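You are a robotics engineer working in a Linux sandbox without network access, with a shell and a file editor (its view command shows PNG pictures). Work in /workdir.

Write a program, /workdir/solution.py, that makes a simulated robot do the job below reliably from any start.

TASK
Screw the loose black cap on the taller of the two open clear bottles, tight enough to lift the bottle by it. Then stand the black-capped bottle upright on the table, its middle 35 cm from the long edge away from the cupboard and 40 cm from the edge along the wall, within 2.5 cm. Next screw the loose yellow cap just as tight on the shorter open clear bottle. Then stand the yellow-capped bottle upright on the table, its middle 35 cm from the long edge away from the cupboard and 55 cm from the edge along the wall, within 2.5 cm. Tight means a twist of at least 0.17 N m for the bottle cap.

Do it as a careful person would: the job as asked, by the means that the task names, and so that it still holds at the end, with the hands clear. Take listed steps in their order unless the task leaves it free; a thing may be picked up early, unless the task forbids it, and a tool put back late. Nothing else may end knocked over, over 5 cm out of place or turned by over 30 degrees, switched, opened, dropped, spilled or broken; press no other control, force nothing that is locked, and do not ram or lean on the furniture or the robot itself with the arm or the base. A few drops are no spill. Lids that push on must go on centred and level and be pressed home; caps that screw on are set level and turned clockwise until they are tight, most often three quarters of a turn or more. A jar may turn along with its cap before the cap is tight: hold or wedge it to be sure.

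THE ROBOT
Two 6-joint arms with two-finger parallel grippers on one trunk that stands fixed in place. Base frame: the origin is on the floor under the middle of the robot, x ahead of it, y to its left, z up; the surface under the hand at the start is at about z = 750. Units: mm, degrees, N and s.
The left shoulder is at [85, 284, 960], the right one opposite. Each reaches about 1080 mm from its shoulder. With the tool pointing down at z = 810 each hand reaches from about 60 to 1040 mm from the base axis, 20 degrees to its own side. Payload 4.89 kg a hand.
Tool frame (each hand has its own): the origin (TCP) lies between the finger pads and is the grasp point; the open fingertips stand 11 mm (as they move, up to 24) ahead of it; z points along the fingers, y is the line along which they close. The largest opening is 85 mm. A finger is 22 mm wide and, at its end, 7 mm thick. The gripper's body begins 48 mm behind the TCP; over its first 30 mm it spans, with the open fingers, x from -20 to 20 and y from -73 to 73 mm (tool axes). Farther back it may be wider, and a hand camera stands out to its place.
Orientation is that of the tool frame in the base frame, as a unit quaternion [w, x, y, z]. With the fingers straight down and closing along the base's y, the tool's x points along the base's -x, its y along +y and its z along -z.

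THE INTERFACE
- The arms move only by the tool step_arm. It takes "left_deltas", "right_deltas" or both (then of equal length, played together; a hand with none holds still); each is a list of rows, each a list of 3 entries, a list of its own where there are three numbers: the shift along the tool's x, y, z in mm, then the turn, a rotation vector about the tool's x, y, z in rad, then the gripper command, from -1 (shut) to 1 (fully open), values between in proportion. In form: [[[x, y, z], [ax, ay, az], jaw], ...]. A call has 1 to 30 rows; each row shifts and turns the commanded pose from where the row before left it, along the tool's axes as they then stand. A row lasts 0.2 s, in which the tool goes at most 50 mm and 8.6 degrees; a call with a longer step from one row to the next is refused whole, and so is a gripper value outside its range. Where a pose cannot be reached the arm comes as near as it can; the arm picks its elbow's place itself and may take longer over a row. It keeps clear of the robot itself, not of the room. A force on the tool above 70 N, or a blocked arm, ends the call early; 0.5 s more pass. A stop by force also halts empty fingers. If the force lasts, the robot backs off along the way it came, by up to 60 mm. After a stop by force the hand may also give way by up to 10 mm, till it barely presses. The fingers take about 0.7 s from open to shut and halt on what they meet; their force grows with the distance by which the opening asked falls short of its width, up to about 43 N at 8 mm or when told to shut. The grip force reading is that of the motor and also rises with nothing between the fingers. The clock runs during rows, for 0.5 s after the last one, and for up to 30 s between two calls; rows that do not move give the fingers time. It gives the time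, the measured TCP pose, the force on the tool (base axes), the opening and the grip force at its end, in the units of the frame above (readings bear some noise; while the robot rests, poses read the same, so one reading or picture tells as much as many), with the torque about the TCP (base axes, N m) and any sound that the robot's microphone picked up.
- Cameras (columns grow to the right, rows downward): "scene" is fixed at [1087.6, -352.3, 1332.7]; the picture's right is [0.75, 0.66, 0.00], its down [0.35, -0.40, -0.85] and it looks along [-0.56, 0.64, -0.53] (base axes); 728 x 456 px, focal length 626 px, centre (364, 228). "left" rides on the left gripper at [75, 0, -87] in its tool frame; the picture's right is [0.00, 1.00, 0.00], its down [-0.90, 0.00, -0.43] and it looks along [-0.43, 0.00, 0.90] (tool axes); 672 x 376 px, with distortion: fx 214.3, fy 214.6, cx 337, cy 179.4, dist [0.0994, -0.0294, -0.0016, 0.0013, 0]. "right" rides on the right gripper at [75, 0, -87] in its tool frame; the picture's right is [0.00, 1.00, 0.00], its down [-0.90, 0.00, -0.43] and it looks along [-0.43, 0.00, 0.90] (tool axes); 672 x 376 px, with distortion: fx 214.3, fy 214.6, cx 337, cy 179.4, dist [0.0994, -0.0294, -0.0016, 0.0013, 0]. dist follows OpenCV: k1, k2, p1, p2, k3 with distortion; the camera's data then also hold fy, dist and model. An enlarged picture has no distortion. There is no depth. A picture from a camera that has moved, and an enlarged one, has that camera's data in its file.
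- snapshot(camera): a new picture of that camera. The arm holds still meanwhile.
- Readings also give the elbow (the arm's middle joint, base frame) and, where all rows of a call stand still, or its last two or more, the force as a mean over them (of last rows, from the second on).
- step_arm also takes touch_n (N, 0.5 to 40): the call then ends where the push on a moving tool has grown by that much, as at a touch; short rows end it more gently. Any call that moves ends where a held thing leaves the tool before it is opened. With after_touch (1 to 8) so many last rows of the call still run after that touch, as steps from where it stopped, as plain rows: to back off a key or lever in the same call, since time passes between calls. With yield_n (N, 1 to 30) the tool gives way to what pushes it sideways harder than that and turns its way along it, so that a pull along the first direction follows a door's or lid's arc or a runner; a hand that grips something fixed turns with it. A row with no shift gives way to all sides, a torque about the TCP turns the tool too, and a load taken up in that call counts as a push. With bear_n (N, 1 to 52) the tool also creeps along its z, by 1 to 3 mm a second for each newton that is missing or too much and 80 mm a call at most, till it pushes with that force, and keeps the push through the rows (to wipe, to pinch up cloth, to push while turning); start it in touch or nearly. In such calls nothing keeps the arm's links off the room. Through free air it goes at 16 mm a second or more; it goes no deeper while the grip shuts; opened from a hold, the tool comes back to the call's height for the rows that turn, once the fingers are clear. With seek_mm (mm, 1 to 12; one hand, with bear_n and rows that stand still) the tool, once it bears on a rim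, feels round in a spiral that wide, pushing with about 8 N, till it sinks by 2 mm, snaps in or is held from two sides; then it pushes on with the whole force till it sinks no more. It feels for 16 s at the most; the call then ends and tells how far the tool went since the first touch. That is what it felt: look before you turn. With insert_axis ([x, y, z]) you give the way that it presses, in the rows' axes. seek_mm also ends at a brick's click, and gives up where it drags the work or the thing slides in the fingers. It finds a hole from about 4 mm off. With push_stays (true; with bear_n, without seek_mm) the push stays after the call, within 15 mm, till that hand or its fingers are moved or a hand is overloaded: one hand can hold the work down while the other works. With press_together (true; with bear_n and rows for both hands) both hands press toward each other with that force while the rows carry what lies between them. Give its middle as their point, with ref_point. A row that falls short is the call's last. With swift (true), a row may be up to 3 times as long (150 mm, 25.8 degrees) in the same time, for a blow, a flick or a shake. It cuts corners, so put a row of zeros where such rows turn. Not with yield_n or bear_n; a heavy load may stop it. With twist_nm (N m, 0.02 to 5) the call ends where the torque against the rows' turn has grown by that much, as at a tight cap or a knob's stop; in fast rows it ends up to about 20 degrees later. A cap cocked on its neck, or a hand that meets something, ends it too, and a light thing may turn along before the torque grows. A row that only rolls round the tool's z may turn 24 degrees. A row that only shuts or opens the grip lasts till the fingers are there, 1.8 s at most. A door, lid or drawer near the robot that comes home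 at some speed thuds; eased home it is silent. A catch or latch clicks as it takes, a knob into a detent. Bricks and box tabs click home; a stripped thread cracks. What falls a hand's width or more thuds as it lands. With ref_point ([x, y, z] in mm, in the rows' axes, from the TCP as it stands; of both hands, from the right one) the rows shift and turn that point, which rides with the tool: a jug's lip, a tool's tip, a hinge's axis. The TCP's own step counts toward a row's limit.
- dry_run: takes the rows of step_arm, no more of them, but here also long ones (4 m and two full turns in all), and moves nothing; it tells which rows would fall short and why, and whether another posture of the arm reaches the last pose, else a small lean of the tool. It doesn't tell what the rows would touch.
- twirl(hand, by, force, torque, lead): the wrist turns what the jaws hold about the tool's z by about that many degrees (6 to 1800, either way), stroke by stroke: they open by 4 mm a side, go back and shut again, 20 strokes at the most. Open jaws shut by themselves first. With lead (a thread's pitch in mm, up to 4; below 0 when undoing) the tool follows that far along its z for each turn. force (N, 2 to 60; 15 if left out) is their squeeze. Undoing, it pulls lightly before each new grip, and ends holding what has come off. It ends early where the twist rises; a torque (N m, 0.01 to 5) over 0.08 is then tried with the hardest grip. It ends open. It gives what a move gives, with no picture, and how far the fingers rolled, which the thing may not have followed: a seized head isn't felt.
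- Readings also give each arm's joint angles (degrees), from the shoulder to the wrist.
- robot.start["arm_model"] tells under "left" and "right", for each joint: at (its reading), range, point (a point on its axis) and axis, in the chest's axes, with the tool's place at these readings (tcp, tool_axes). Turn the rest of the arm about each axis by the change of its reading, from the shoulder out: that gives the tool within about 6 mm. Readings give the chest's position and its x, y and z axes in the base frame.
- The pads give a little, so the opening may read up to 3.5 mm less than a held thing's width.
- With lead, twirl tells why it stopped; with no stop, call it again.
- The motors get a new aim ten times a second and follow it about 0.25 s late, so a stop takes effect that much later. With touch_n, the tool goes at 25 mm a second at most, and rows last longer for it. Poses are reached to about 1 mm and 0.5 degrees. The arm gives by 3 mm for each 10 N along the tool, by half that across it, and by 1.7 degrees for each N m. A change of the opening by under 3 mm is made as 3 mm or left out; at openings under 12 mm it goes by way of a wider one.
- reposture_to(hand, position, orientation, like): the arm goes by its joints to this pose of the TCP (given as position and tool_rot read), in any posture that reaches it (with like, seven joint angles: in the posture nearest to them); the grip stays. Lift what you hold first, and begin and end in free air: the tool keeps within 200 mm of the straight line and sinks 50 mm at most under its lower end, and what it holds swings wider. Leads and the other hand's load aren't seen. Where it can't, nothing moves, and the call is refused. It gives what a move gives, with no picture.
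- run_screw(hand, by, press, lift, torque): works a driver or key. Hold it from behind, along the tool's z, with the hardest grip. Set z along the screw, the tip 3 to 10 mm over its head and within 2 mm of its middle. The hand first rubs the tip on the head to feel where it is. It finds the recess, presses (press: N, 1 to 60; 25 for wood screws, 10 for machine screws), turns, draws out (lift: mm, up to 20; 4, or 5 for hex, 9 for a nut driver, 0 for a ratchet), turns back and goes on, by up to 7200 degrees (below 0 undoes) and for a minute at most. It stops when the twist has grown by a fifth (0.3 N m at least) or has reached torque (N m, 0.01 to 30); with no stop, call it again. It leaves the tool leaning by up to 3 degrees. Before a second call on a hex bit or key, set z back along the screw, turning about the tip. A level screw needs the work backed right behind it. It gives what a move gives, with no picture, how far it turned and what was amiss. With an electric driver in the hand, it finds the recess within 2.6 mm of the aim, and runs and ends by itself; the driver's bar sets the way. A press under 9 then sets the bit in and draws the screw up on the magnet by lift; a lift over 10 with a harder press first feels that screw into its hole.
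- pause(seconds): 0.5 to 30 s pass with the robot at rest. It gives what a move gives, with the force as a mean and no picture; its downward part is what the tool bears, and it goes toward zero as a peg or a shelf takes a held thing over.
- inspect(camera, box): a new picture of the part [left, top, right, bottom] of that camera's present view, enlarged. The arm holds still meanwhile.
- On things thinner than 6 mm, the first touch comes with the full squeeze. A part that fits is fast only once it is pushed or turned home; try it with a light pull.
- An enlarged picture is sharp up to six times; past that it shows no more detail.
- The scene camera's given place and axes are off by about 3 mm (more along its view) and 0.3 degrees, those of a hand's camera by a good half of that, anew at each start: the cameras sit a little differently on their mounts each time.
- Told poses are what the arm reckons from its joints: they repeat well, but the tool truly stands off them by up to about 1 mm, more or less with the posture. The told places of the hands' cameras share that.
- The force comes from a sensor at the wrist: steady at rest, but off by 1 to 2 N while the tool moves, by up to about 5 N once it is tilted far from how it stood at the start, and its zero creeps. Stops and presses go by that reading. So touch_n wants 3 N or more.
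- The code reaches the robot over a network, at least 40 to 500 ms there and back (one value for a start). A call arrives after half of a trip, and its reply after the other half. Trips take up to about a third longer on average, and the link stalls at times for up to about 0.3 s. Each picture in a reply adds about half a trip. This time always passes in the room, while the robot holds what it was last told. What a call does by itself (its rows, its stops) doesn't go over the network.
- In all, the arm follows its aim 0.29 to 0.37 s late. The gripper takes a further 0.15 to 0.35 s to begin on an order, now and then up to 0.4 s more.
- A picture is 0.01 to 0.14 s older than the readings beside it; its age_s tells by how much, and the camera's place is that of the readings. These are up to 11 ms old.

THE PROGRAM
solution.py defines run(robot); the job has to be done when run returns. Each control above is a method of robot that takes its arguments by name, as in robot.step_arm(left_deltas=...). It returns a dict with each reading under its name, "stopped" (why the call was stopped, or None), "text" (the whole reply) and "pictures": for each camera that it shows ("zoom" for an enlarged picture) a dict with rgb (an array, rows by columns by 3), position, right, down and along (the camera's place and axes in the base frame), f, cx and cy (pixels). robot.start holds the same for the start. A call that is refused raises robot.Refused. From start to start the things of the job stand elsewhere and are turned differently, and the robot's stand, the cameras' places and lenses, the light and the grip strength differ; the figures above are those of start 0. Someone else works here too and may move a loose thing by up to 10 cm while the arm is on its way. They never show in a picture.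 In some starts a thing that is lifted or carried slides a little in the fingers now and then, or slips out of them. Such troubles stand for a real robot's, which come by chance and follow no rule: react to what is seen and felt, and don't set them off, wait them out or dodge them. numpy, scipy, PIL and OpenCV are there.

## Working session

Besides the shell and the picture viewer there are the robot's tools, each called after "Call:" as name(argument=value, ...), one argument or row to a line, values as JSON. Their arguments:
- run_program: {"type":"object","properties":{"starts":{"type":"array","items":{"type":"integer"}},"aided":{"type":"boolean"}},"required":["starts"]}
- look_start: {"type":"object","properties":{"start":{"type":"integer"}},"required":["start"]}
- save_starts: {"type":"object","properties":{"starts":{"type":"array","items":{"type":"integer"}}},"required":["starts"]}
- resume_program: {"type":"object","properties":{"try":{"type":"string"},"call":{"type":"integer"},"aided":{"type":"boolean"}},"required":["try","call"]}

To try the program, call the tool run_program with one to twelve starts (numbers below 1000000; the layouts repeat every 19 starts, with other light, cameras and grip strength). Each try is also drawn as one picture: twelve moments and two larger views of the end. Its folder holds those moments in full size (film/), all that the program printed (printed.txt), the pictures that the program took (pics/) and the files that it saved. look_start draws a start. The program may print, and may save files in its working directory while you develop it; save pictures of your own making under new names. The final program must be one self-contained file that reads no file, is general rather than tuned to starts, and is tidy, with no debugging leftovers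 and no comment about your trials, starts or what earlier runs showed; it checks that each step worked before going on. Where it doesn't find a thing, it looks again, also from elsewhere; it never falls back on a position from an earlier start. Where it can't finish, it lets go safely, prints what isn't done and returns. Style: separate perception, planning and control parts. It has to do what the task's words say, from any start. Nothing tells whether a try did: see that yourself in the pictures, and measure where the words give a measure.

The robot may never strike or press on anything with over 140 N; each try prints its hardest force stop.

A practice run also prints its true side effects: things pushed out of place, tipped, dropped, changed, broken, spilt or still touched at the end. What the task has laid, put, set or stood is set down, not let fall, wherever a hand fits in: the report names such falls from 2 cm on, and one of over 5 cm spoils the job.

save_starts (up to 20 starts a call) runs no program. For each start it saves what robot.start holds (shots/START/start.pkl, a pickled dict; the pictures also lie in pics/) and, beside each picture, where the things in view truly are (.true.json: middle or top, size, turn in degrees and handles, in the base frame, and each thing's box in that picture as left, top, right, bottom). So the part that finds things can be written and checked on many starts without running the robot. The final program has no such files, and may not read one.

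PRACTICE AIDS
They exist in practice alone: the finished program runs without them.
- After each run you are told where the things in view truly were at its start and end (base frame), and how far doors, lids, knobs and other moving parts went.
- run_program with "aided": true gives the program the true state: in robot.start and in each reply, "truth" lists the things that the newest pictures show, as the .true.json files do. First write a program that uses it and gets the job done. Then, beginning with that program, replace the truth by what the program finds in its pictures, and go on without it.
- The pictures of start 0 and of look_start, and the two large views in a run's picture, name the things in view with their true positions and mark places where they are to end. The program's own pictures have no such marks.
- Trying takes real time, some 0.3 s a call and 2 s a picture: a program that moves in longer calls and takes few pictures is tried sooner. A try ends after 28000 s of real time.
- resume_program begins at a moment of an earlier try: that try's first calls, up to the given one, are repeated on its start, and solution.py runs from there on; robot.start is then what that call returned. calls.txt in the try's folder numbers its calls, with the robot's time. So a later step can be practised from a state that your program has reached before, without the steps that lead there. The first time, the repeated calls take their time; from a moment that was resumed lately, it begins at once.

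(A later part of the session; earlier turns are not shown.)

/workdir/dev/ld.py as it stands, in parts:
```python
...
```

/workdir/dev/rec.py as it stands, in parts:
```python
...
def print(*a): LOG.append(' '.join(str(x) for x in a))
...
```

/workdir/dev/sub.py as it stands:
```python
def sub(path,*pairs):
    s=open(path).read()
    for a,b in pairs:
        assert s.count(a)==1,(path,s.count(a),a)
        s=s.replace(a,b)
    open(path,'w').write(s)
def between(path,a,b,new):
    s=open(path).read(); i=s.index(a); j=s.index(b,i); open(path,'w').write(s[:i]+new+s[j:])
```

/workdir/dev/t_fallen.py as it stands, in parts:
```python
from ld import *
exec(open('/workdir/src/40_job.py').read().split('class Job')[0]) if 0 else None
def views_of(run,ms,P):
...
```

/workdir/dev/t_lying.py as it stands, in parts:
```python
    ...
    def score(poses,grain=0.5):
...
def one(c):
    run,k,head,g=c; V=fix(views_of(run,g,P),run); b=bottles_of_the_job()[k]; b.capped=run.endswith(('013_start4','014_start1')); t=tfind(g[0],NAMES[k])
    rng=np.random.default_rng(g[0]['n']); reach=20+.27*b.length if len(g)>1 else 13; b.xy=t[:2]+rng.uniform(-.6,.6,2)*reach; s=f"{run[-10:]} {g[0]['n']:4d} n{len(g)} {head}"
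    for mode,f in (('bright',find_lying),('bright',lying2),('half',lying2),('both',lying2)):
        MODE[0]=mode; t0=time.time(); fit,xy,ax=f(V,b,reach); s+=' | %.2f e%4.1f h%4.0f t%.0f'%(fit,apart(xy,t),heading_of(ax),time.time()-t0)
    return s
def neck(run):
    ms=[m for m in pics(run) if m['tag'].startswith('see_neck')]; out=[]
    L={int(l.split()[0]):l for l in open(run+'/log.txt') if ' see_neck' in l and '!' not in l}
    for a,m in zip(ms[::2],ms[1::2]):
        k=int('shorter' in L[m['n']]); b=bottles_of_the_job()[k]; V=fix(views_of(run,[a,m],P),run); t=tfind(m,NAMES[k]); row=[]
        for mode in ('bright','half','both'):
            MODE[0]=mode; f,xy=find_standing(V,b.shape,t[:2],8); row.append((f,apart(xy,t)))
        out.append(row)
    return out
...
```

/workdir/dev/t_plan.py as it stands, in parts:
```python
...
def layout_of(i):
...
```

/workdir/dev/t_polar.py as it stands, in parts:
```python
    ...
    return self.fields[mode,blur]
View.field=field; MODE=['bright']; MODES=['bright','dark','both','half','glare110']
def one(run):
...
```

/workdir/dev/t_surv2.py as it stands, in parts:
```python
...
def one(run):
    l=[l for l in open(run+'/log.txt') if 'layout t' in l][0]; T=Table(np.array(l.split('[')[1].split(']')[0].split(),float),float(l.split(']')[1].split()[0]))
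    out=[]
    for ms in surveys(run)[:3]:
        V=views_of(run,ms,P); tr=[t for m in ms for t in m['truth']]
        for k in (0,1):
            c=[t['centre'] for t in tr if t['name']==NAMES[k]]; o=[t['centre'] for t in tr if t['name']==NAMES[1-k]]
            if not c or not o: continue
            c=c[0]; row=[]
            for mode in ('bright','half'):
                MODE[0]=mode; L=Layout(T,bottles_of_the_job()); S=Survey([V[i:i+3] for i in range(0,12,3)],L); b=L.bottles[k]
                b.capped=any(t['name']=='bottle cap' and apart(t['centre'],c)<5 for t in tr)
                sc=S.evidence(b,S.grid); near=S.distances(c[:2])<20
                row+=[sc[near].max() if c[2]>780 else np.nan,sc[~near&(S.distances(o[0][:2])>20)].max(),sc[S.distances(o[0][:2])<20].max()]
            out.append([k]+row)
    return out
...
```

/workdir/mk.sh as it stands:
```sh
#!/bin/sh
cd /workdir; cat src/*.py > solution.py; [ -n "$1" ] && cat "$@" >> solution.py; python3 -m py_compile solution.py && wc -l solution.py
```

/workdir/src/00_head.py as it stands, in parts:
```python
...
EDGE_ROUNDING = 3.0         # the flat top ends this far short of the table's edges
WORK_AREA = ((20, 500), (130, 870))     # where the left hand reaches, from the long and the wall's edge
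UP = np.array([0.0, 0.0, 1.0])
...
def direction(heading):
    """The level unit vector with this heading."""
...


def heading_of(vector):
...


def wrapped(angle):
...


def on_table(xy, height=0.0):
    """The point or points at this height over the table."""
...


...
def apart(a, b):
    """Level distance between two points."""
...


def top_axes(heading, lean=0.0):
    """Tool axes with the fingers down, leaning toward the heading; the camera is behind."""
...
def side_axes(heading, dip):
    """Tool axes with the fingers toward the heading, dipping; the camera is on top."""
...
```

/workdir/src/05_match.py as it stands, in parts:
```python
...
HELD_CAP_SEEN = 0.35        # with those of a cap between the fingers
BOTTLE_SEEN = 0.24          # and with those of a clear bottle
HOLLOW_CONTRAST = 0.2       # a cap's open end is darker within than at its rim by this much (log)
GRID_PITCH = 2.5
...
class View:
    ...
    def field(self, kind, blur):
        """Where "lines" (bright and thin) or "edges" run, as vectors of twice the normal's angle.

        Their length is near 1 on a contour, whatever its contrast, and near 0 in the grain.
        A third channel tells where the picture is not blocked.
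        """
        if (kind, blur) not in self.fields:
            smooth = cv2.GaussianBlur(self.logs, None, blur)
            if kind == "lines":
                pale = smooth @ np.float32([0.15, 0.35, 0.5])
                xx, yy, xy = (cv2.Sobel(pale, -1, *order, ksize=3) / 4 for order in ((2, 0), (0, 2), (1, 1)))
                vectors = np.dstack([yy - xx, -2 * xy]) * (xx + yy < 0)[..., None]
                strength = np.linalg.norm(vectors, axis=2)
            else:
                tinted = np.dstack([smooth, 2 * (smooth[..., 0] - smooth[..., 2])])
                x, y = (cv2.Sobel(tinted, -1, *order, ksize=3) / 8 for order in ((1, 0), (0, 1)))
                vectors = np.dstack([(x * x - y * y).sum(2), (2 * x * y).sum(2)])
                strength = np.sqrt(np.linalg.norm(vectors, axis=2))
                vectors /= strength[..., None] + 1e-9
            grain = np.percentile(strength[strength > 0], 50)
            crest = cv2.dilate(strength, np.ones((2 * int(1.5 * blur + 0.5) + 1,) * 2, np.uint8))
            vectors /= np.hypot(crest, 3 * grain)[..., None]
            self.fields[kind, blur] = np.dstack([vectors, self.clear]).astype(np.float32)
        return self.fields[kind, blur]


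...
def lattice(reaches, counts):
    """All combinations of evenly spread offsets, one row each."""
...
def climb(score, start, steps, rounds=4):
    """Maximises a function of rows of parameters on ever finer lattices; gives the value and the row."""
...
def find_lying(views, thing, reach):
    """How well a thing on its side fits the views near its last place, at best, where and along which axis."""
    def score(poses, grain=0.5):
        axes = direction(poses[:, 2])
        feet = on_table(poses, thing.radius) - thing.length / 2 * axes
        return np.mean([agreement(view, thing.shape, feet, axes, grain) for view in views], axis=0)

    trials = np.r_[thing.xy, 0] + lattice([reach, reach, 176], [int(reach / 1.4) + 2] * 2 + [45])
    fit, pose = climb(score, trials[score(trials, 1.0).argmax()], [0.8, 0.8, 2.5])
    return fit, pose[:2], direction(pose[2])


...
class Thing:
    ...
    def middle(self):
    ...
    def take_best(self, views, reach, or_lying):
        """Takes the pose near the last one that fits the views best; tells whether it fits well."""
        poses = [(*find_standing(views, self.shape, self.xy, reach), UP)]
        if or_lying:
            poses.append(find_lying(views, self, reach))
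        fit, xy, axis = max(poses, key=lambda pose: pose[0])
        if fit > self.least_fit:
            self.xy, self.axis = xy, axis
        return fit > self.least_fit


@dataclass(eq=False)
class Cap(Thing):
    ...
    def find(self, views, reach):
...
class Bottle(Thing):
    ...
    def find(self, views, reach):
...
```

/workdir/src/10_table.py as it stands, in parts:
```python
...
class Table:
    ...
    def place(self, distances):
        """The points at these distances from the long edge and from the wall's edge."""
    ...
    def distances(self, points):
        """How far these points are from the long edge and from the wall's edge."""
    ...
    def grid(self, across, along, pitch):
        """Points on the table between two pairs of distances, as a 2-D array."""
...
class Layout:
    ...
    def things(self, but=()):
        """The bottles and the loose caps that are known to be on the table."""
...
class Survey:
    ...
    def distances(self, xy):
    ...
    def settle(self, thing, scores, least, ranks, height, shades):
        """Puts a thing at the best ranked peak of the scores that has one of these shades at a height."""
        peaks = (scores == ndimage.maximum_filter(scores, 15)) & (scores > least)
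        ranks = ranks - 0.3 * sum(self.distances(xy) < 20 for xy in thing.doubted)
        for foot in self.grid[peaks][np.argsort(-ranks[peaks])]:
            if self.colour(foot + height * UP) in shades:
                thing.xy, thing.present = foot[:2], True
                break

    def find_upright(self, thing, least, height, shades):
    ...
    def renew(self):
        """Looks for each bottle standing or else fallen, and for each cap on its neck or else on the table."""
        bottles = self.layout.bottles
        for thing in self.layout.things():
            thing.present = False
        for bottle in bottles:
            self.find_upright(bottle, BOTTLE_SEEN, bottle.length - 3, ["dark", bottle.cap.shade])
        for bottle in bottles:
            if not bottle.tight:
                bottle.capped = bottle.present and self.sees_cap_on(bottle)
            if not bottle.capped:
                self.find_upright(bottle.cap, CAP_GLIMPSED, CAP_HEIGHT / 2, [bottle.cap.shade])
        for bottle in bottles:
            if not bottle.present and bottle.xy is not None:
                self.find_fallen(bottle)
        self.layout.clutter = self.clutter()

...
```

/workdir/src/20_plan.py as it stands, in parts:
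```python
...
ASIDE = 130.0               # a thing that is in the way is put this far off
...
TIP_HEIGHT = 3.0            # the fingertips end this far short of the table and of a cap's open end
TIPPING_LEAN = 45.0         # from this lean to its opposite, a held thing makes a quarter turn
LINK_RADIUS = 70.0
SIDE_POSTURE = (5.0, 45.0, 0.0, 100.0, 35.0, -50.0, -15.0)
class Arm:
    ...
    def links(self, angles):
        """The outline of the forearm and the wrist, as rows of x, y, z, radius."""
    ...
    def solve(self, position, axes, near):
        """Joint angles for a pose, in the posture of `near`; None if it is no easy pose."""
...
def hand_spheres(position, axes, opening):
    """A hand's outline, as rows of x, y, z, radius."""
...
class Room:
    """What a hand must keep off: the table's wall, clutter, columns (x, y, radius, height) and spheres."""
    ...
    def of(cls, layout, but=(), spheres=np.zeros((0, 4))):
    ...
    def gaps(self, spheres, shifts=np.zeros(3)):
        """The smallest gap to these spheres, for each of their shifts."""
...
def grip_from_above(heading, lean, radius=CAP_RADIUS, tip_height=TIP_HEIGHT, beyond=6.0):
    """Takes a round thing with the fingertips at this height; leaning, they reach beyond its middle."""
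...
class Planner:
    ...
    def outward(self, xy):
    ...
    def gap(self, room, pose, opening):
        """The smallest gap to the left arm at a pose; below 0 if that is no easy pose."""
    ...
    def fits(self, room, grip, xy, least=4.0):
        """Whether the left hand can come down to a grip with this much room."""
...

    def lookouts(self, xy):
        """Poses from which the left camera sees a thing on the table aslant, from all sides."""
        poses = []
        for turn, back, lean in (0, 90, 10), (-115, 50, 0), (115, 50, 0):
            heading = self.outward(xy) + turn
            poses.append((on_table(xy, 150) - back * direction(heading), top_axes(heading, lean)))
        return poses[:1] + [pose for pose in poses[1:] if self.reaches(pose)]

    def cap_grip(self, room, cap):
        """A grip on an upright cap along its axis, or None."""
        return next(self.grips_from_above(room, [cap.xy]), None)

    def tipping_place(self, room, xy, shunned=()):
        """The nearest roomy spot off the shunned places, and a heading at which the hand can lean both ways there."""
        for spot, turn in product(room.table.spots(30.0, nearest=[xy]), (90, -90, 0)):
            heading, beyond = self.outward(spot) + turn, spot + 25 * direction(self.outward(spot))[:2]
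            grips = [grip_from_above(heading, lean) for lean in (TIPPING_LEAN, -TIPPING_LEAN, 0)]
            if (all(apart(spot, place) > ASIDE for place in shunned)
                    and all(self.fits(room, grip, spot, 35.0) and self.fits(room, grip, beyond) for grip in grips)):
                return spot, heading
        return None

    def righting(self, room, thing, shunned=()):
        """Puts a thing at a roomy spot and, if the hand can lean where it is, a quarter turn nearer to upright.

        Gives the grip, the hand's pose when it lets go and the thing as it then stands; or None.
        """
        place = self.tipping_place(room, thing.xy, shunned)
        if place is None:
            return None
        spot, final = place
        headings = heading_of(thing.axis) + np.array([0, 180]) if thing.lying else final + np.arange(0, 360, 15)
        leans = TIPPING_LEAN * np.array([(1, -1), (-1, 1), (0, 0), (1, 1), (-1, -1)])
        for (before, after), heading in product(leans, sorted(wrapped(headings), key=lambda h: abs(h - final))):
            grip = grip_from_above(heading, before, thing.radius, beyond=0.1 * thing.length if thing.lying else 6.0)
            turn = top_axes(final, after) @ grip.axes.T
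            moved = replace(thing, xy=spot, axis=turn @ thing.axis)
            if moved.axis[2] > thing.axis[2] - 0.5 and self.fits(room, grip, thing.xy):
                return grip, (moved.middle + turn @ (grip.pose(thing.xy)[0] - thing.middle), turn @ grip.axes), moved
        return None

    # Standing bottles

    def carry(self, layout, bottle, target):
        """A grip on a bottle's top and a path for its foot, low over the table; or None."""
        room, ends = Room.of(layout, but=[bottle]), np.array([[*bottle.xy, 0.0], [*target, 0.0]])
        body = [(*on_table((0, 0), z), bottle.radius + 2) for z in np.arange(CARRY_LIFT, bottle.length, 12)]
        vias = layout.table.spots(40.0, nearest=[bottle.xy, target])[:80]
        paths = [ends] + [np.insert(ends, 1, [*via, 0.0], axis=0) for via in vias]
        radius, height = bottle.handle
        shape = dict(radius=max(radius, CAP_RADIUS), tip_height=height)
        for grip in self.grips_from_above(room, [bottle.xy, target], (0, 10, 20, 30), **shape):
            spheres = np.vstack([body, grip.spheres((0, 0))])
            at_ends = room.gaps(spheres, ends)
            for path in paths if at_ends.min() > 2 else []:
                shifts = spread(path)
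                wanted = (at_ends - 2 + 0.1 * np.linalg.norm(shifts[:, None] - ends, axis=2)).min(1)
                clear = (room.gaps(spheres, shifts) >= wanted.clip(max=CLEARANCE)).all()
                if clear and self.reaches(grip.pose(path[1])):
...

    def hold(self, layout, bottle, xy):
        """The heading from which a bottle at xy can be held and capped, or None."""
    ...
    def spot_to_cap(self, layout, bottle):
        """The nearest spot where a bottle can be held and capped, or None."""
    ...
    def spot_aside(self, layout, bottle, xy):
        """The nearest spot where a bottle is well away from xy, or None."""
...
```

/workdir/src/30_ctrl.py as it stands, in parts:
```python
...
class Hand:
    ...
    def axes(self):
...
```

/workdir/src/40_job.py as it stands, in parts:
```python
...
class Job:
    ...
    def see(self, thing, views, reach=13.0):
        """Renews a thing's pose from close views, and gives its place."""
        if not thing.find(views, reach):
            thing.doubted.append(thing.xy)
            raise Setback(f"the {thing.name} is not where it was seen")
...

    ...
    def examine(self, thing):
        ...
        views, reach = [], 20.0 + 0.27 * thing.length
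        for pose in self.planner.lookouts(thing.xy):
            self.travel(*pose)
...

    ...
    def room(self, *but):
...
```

```bash
cd /workdir && PYTHONPATH=dev python3 - <<'EOF'
from sub import *
sub('src/05_match.py',
('''BOTTLE_SEEN = 0.24          # and with those of a clear bottle
''','''BOTTLE_SEEN = 0.24          # with those of a clear bottle
BOTTLE_GLIMPSED = 0.30      # and of a far picture with those of an upright one
'''),
('''        """Where "lines" (bright and thin) or "edges" run, as vectors of twice the normal's angle.

        Their length is near 1 on a contour, whatever its contrast, and near 0 in the grain.
        A third channel tells where the picture is not blocked.
''','''        """Where thin "lines" or "edges" run, as vectors of twice the normal's angle.

        Their length is near 1 on a contour, whatever its contrast, and near 0 in the grain. Clear plastic
        draws bright lines, and dark ones only before glare, so these count half.
        A third channel tells where the picture is not blocked.
'''),
('* (xx + yy < 0)[..., None]','* np.where(xx + yy < 0, 1, -0.5)[..., None]'),
('''    trials = np.r_[thing.xy, 0] + lattice([reach, reach, 176], [int(reach / 1.4) + 2] * 2 + [45])
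    fit, pose = climb(score, trials[score(trials, 1.0).argmax()], [0.8, 0.8, 2.5])
''','''    trials = np.r_[thing.xy, 0] + lattice([reach, reach, 177.5], [int(reach / 1.5) + 1] * 2 + [72])
    climbs = [climb(score, trial, [0.8, 0.8, 1.5]) for trial in trials[np.argsort(-score(trials, 1.0))[:8]]]
    fit, pose = max(climbs, key=lambda found: found[0])
'''),
('''            self.xy, self.axis = xy, axis
        return fit > self.least_fit
''','''            self.xy, self.axis = xy, axis
            self.doubted = [place for place in self.doubted if apart(place, xy) > 20]
        return fit > self.least_fit
'''))
sub('src/10_table.py',
('''        peaks = (scores == ndimage.maximum_filter(scores, 15)) & (scores > least)
        ranks = ranks - 0.3 * sum(self.distances(xy) < 20 for xy in thing.doubted)
        for foot in self.grid[peaks][np.argsort(-ranks[peaks])]:
''','''        doubts = sum(self.distances(xy) < 20 for xy in thing.doubted)
        peaks = (scores == ndimage.maximum_filter(scores, 15)) & (scores > least + 0.08 * doubts)
        for foot in self.grid[peaks][np.argsort((0.3 * doubts - ranks)[peaks])]:
'''),
('self.find_upright(bottle, BOTTLE_SEEN,','self.find_upright(bottle, BOTTLE_GLIMPSED,'))
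between('src/20_plan.py','    def lookouts(','    def cap_grip','''    def lookouts(self, room, xy, opening):
        """Poses from which the left camera sees a thing on the table aslant, from up to three sides."""
        for turn, back, lean in (0, 90, 10), (-115, 50, 0), (115, 50, 0):
            heading = self.outward(xy) + turn
            pose = on_table(xy, 150) - back * direction(heading), top_axes(heading, lean)
            if self.gap(room, pose, opening) > 10:
                yield pose

''')
sub('src/40_job.py',('self.planner.lookouts(thing.xy)','self.planner.lookouts(self.room(), thing.xy, self.top.width)'),
('        if not thing.find(views, reach):\n            thing.doubted','        if not (views and thing.find(views, reach)):\n            thing.doubted'))
EOF
./mk.sh && cd dev && sed -i "s/MODES=\['bright','dark','both','half','glare110'\]/MODES=['bright']/" t_polar.py && python3 t_polar.py && sed -i "s/for mode in ('bright','half'):/for mode in ('bright',):/" t_surv2.py && python3 t_surv2.py && sed -i "s/(('bright',find_lying),('bright',lying2),('half',lying2),('both',lying2))/(('bright',find_lying),)/; s/for mode in ('bright','half','both')/for mode in ('bright',)/" t_lying.py && python3 t_lying.py | cut -c22- | paste - - - | cut -c1-200
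```

```text
1502 solution.py
pickH 30
   bright    fit min 0.42 p10 0.46 med 0.52 | off med 0.13 max 0.46 | err med 1.2 p90 3.0 max 4.1
pickHc 56
   bright    fit min 0.49 p10 0.55 med 0.62 | off med 0.13 max 0.25 | err med 1.6 p90 3.0 max 3.9
see_neckH 31
   bright    fit min 0.39 p10 0.42 med 0.51 | off med 0.12 max 0.16 | err med 2.2 p90 3.3 max 4.0
take_holdH 31
   bright    fit min 0.49 p10 0.52 med 0.58 | off med 0.15 max 0.49 | err med 1.7 p90 3.1 max 3.9
take_holdL 31
   bright    fit min 0.32 p10 0.40 med 0.47 | off med 0.14 max 0.33 | err med 2.0 p90 3.1 max 5.3
0 26
[[0.39 0.16 0.1 ]
 [0.43 0.19 0.13]
 [0.46 0.22 0.19]
 [0.5  0.24 0.21]
 [0.51 0.26 0.24]]
1 26
[[0.42 0.2  0.1 ]
 [0.45 0.22 0.15]
 [0.48 0.25 0.22]
 [0.59 0.28 0.25]
 [0.66 0.32 0.29]]
2 | 0.38 e 1.1 h 102 t2	2 | 0.38 e 0.8 h 102 t2	2 | 0.29 e 0.5 h 102 t2
2 | 0.37 e 1.1 h 102 t2	1 | 0.40 e 1.4 h 101 t2	1 | 0.32 e 1.2 h 101 t2
1 | 0.28 e 1.0 h 100 t2	1 | 0.38 e 1.3 h 101 t2	1 | 0.43 e 1.4 h 101 t0
1 | 0.33 e 1.6 h 102 t0	1 | 0.44 e 1.6 h 101 t0	1 | 0.31 e 2.1 h 103 t0
1 | 0.50 e 1.6 h 140 t2	1 | 0.49 e 1.5 h 140 t2	1 | 0.51 e 1.6 h 140 t2
1 | 0.48 e 1.5 h 140 t2	 | 0.43 e 0.6 h  60 t2	 | 0.43 e 0.6 h  60 t2
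 | 0.51 e 0.6 h  60 t0	 | 0.32 e 4.3 h  60 t0	13 | 0.44 e 0.6 h-113 t2
13 | 0.53 e 1.9 h-113 t0	13 | 0.36 e 3.5 h-112 t0	ne | 0.43 e 1.2 h 163 t1
ne | 0.40 e 1.6 h 178 t1	ne | 0.40 e 1.0 h 162 t0	ne | 0.35 e 2.5 h-177 t0
ne | 0.47 e 1.3 h 177 t0	ne | 0.40 e 1.6 h 177 t0	69 | 0.50 e 0.5 h-169 t2
69 | 0.61 e 0.8 h-169 t0	69 | 0.55 e 0.5 h-169 t0	0.52]
7]]]		
```

```bash
cd /workdir && ./mk.sh dev/x1.py dev/rec.py
```

```text
1645 solution.py
```

Call:
run_program(
  starts=[3,23,19],
  aided=true,
)

```text
start 3: the program ran to its end; ended at 2188 s after 1228 calls; force stops 0; side effects: travel tipped; picture: runs/015_start3/film.png
truly, at the start (base frame, mm): large travel bottle middle [701.0, 175.0, 803.0], turned 23.0 degrees; table top top [1000.0, -25.0, 750.0], turned 0.0 degrees; small travel bottle middle [829.0, -73.0, 785.0], turned 151.0 degrees; bottle cap middle [650.0, 230.0, 758.0], turned 0.0 degrees; jar lid middle [890.0, -200.0, 779.0], turned 0.0 degrees; bottle cap middle [650.0, 60.0, 758.0], turned 0.0 degrees; bottle cap middle [900.0, -330.0, 831.0], turned -85.0 degrees; travel jar middle [890.0, -200.0, 766.0], turned 0.0 degrees; medium travel bottle middle [900.0, -330.0, 793.0], turned -85.0 degrees; bottle cap middle [990.0, -335.0, 831.0], turned -95.0 degrees
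truly, at the end (base frame, mm): large travel bottle middle [683.0, 232.0, 770.0], turned 15.0 degrees; table top top [1000.0, -25.0, 750.0], turned 0.0 degrees; small travel bottle middle [829.0, -73.0, 785.0], turned 151.0 degrees; bottle cap middle [650.0, 230.0, 758.0], turned 0.0 degrees; bottle cap middle [900.0, -330.0, 831.0], turned -85.0 degrees; jar lid middle [890.0, -200.0, 779.0], turned 0.0 degrees; medium travel bottle middle [900.0, -330.0, 793.0], turned -85.0 degrees; bottle cap middle [650.0, 60.0, 758.0], turned 0.0 degrees; travel jar middle [890.0, -200.0, 766.0], turned 0.0 degrees
truly, parts that move: white spray button slides from 0 (shut) to 5 (open) mm: -0 at the start, -0 to -0 on the way, -0 at the end; blue spray button slides from 0 (shut) to 5 (open) mm: -0 at the start, -0 to -0 on the way, -0 at the end
['the black cap is out of reach.', 'the black cap is out of reach.', 'the black cap is out of reach.', 'the black cap is out of reach.', 'the black cap is out of reach.', "Not done: ['screwing on the black cap', 'screwing on the yellow cap', 'standing the taller bottle at"] 2187.6

start 23: the program ran to its end; ended at 624 s after 432 calls; force stops 0; side effects: none; picture: runs/015_start23/film.png
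truly, at the start (base frame, mm): large travel bottle middle [883.0, 234.0, 803.0], turned 157.0 degrees; table top top [1050.0, 25.0, 750.0], turned 0.0 degrees; small travel bottle middle [877.0, 51.0, 785.0], turned -147.0 degrees; bottle cap middle [700.0, 280.0, 758.0], turned 0.0 degrees
truly, at the end (base frame, mm): large travel bottle middle [933.0, 254.0, 803.0], turned 81.0 degrees; table top top [1050.0, 25.0, 750.0], turned 0.0 degrees; small travel bottle middle [932.0, 105.0, 785.0], turned -153.0 degrees; bottle cap middle [932.0, 105.0, 816.0], turned 91.0 degrees; jar lid middle [940.0, -150.0, 779.0], turned 0.0 degrees; travel jar middle [940.0, -150.0, 766.0], turned 0.0 degrees; bottle cap middle [950.0, -280.0, 831.0], turned -85.0 degrees; bottle cap middle [933.0, 254.0, 851.0], turned 75.0 degrees
truly, parts that move: white spray button slides from 0 (shut) to 5 (open) mm: -0 at the start, -0 to -0 on the way, -0 at the end; blue spray button slides from 0 (shut) to 5 (open) mm: -0 at the start, -0 to -0 on the way, -0 at the end; pump swivel turns from 0 (shut) to 360 (open) degrees: 0 at the start, 0 to 0 on the way, 0 at the end; soap pump slides from 0 (shut) to 11 (open) mm: -0 at the start, -0 to -0 on the way, -0 at the end
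['ARRANGED.', 'The job is done.'] 623.3

start 19: the program ran to its end; ended at 1068 s after 585 calls; force stops 0; side effects: none; picture: runs/015_start19/film.png
truly, at the start (base frame, mm): large travel bottle middle [853.0, 219.0, 803.0], turned 122.0 degrees; table top top [1000.0, 25.0, 750.0], turned 0.0 degrees; small travel bottle middle [712.0, 3.0, 785.0], turned -39.0 degrees; bottle cap middle [650.0, 280.0, 758.0], turned 0.0 degrees; bottle cap middle [650.0, 110.0, 758.0], turned 0.0 degrees
truly, at the end (base frame, mm): large travel bottle middle [880.0, 247.0, 803.0], turned 114.0 degrees; table top top [1000.0, 25.0, 750.0], turned 0.0 degrees; small travel bottle middle [881.0, 97.0, 785.0], turned -45.0 degrees; bottle cap middle [881.0, 97.0, 816.0], turned -60.0 degrees; jar lid middle [890.0, -150.0, 779.0], turned 0.0 degrees; travel jar middle [890.0, -150.0, 766.0], turned 0.0 degrees; bottle cap middle [900.0, -280.0, 831.0], turned -85.0 degrees; medium travel bottle middle [900.0, -280.0, 793.0], turned -85.0 degrees; bottle cap middle [880.0, 247.0, 851.0], turned -15.0 degrees; kitchen scale tare button middle [854.0, -515.0, 769.0], slid to -0.0 (shut 0.0, open 2.0)
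truly, parts that move: kitchen scale tare button slides from 0 (shut) to 2 (open) mm: -0 at the start, -0 to -0 on the way, -0 at the end; white spray button slides from 0 (shut) to 5 (open) mm: -0 at the start, -0 to -0 on the way, -0 at the end; blue spray button slides from 0 (shut) to 5 (open) mm: -0 at the start, -0 to -0 on the way, -0 at the end
['ARRANGED.', 'The job is done.'] 1066.4
```

```bash
cd /workdir && PYTHONPATH=dev python3 - <<'EOF'
from sub import *
between('src/20_plan.py','        headings = heading_of(thing.axis) + np','    # Standing bottles','''        headings = heading_of(thing.axis) + np.array([0, 180]) if thing.lying else final + np.arange(0, 360, 15)
        headings = sorted(wrapped(headings), key=lambda heading: abs(heading - final))
        for (before, after, off_middle), heading in product(RIGHTING_WAYS, headings):
            grip = grip_from_above(heading, before, thing.radius, beyond=0.1 * thing.length if thing.lying else 6.0)
            grip.offset += off_middle * thing.length * direction(heading)
            turn = top_axes(final, after) @ grip.axes.T
            moved = replace(thing, xy=spot, axis=turn @ thing.axis)
            if moved.axis[2] > thing.axis[2] - 0.5 and self.fits(room, grip, thing.xy, 3.0):
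                return grip, (moved.middle + turn @ (grip.pose(thing.xy)[0] - thing.middle), turn @ grip.axes), moved
        return None

''')
sub('src/20_plan.py',
('''TIPPING_LEAN = 45.0         # from this lean to its opposite, a held thing makes a quarter turn
''','''# The hand's lean as it takes a thing and as it lets go, and the part of its length that it grips off its middle.
RIGHTING_WAYS = [(45, -45, 0), (-45, 45, 0), (0, 0, 0), (45, 45, 0), (-45, -45, 0), (0, 0, 0.28), (0, 0, -0.28)]
'''),
('for lean in (TIPPING_LEAN, -TIPPING_LEAN, 0)]','for lean in (45, -45, 0)]'),
('if at_ends.min() > 2 else []','if at_ends[1] > 2 else []'))
EOF
./mk.sh; cd dev; cat > t_touch.py <<'EOF'
from t_plan import *
def one(i):
    rng=np.random.default_rng(i); out=[]; P,L=layout_of(i)
    parked=(np.array([540.0, -280.0, 980.0]), side_axes(50, 32)); H=np.vstack([hand_spheres(*parked,85),P.holder.links(P.holder.solve(*parked,SIDE_POSTURE))])
    for k in range(10):
        P,L=layout_of(i); b=L.bottles[k%2]; cap=b.cap; a=rng.uniform(-180,180)
        if k<4:
            t=b; t.axis=direction(a); t.xy=cap.xy+(direction(a+90)*(b.radius+12.5)+direction(a)*rng.uniform(-.4,.2)*b.length)[:2]
        else:
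            t=cap; t.axis=[UP,-UP,direction(rng.uniform(-180,180))][k//2-2]; t.xy=b.xy+direction(a)[:2]*(b.radius+12.5+2*t.lying)
        log=[]
        def tip(x,r): x.xy,x.axis=r[2].xy,r[2].axis
        for n in range(6):
            room=Room.of(L,[t],H)
            if t.upright and (t is b or P.cap_grip(room,t)): break
            r=P.righting(room,t)
            if r: tip(t,r); log.append('t'); continue
            near=[x for x in L.things([t]) if apart(x.xy,t.xy)<ASIDE-10]
            for x in near:
                if x in L.bottles and x.upright:
                    s=P.spot_aside(L,x,t.xy); log.append('B' if s is not None else 'B!')
                    if s is not None: x.xy=s
                else:
                    r=P.righting(Room.of(L,[x],H),x,[t.xy]); log.append('c' if r else 'c!')
                    if r: tip(x,r)
            if not near or '!' in ''.join(log): log.append('FAIL'); break
        out.append((k//2,''.join(log),i,t.name,(t.xy-L.table.corner).round().tolist()))
    return out
from multiprocessing import Pool
import collections
R=sum(Pool().map(one,range(19)),[]); print(sorted(collections.Counter(r[:2] for r in R).items())); print(*[r for r in R if 'FAIL' in r[1]],sep='\n')
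EOF
time python3 t_touch.py
```

```text
1504 solution.py
[((0, 'c!FAIL'), 1), ((0, 'ctt'), 2), ((0, 't'), 2), ((0, 'tt'), 33), ((1, 'Bc!FAIL'), 1), ((1, 'c!FAIL'), 1), ((1, 'ct'), 3), ((1, 't'), 3), ((1, 'tt'), 30), ((2, ''), 16), ((2, 'B'), 5), ((2, 'BB'), 1), ((2, 'Bt'), 2), ((2, 't'), 14), ((3, 'Btt'), 8), ((3, 'tt'), 25), ((3, 'ttt'), 5), ((4, 'BBtt'), 1), ((4, 'BFAIL'), 2), ((4, 'Bct'), 3), ((4, 'Bt'), 10), ((4, 'Btt'), 12), ((4, 't'), 3), ((4, 'tt'), 7)]
(0, 'c!FAIL', 3, 'shorter bottle', [96.0, -552.0])
(4, 'BFAIL', 3, 'yellow cap', [309.0, -646.0])
(4, 'BFAIL', 8, 'yellow cap', [232.0, -671.0])
(1, 'c!FAIL', 14, 'shorter bottle', [93.0, -540.0])
(1, 'Bc!FAIL', 17, 'shorter bottle', [130.0, -515.0])
real	0m49.192s
user	1m36.248s
sys	0m0.298s
```

```bash
cd /workdir && PYTHONPATH=dev python3 - <<'EOF'
from sub import *
sub('src/20_plan.py',
('''        for (before, after, off_middle), heading in product(RIGHTING_WAYS, headings):
            grip = grip_from_above(heading, before, thing.radius, beyond=0.1 * thing.length if thing.lying else 6.0)
            grip.offset += off_middle * thing.length * direction(heading)
''','''        beyond = 0.1 * thing.length if thing.lying else 6.0
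        for skew, (before, after, off_middle), heading in product((0, 22, -22), RIGHTING_WAYS, headings):
            grip = grip_from_above(heading + skew, before, thing.radius, beyond=beyond)
            grip.offset += off_middle * thing.length * direction(heading)
'''))
EOF
./mk.sh; cd dev; time python3 t_touch.py; python3 t_right.py
```

```text
1505 solution.py
[((0, 't'), 2), ((0, 'tt'), 36), ((1, 'Bctt'), 1), ((1, 't'), 3), ((1, 'tt'), 33), ((1, 'ttt'), 1), ((2, ''), 16), ((2, 'B'), 5), ((2, 'BB'), 1), ((2, 'Bt'), 2), ((2, 't'), 14), ((3, 'Btt'), 5), ((3, 'tt'), 28), ((3, 'ttt'), 5), ((4, 'BBtt'), 1), ((4, 'Bct'), 1), ((4, 'Bt'), 7), ((4, 'Btt'), 7), ((4, 't'), 5), ((4, 'tt'), 16), ((4, 'ttt'), 1)]

Counter({2: 137, 1: 73, -1: 17, 3: 1}) 2
(-1, 'taller bottle', [415.0, -620.0], 15, 94, [480.0, 600.0], 1)
(-1, 'shorter bottle', [387.0, -548.0], -10, 249, [530.0, 600.0], 0)
(-1, 'black cap', [352.0, -662.0], -180, 66, [480.0, 600.0], 2)
(-1, 'yellow cap', [361.0, -650.0], -163, 96, [530.0, 600.0], 2)
(-1, 'shorter bottle', [397.0, -571.0], 5, 202, [530.0, 600.0], 1)
(-1, 'black cap', [316.0, -717.0], -180, 57, [530.0, 650.0], 2)
(-1, 'yellow cap', [374.0, -718.0], -170, 107, [530.0, 650.0], 1)
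(-1, 'yellow cap', [383.0, -716.0], 75, 115, [530.0, 650.0], 1)
(-1, 'black cap', [413.0, -671.0], -58, 186, [530.0, 600.0], 2)
(-1, 'shorter bottle', [351.0, -692.0], -134, 275, [530.0, 650.0], 1)
(-1, 'yellow cap', [409.0, -721.0], 137, 170, [530.0, 650.0], 1)
(-1, 'taller bottle', [270.0, -743.0], -138, 91, [530.0, 600.0], 1)
(-1, 'shorter bottle', [401.0, -634.0], 172, 222, [530.0, 600.0], 1)
(-1, 'black cap', [420.0, -649.0], 124, 166, [580.0, 650.0], 2)
(-1, 'yellow cap', [244.0, -732.0], -61, 44, [580.0, 650.0], 1)
(-1, 'black cap', [424.0, -588.0], -121, 267, [530.0, 600.0], 1)
(-1, 'yellow cap', [393.0, -703.0], 161, 141, [530.0, 650.0], 1)
real	0m51.963s
user	1m42.299s
sys	0m0.283s
```

```bash
cd /workdir/dev && cat > t_moved.py <<'EOF'
from t_plan import *
def one(i):
    rng=np.random.default_rng(100+i); out=[]; P,L=layout_of(i)
    parked=(np.array([540.0, -280.0, 980.0]), side_axes(50, 32)); H=np.vstack([hand_spheres(*parked,85),P.holder.links(P.holder.solve(*parked,SIDE_POSTURE))])
    for k in range(16):
        P,L=layout_of(i); b=L.bottles[k%2]; t=b if k<10 else b.cap; o=t.xy
        while True:
            t.xy=o+direction(rng.uniform(-180,180))[:2]*rng.uniform(60,100)
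            if Room.of(L,[t]).gaps(np.array([(*t.xy,760,t.radius)]))[0]>10: break
        where=(t.xy-L.table.corner).round().tolist(); log=[]; t0=time.time()
        def clear(xy,reach,but):
            near=[x for x in L.things([but]) if apart(x.xy,xy)<reach]
            for x in near:
                if x in L.bottles: s=P.spot_aside(L,x,xy); assert s is not None,'aside'; x.xy=s; log.append('B')
                else: r=P.righting(Room.of(L,[x],H),x,[xy]); assert r,'capaside'; x.xy=r[2].xy; log.append('c')
            return near
        try:
            for b in L.bottles:
                c=b.cap
                for n in range(6):
                    room=Room.of(L,[c],H)
                    if P.cap_grip(room,c): break
                    r=P.righting(room,c)
                    if r or not clear(c.xy,ASIDE-10,c): assert r,'cap'; c.xy=r[2].xy; log.append('t')
                if P.hold(L,b,b.xy) is None:
                    s=P.spot_to_cap(L,b); assert s is not None,'spot'; b.xy=s; log.append('r')
                c.present=False; b.capped=b.tight=True; goal=L.table.place(b.place); clear(goal,60,b)
                assert P.carry(L,b,goal),'carry'; b.xy=goal; log.append('|')
        except AssertionError as e: log.append('FAIL '+str(e))
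        out.append((''.join(log),i,t.name,where,L.table.corner.tolist(),round(time.time()-t0)))
    return out
from multiprocessing import Pool
import collections
R=sum(Pool().map(one,range(19)),[]); print(sorted(collections.Counter(r[0] for r in R).items()),max(r[-1] for r in R)); print(*[r for r in R if 'FAIL' in r[0]],sep='\n')
EOF
time python3 t_moved.py
```

```text
[('r|r|', 36), ('r||', 114), ('t||', 1), ('|r|', 47), ('||', 106)] 10

real	2m31.000s
user	4m50.931s
sys	0m0.395s
```

```bash
cd /workdir && sed -i 's/^WORK_AREA = ((20, 500)/WORK_AREA = ((10, 500)/' src/00_head.py && ./mk.sh dev/rec.py && cp -r src dev/src_v4
```

```text
1592 solution.py
```

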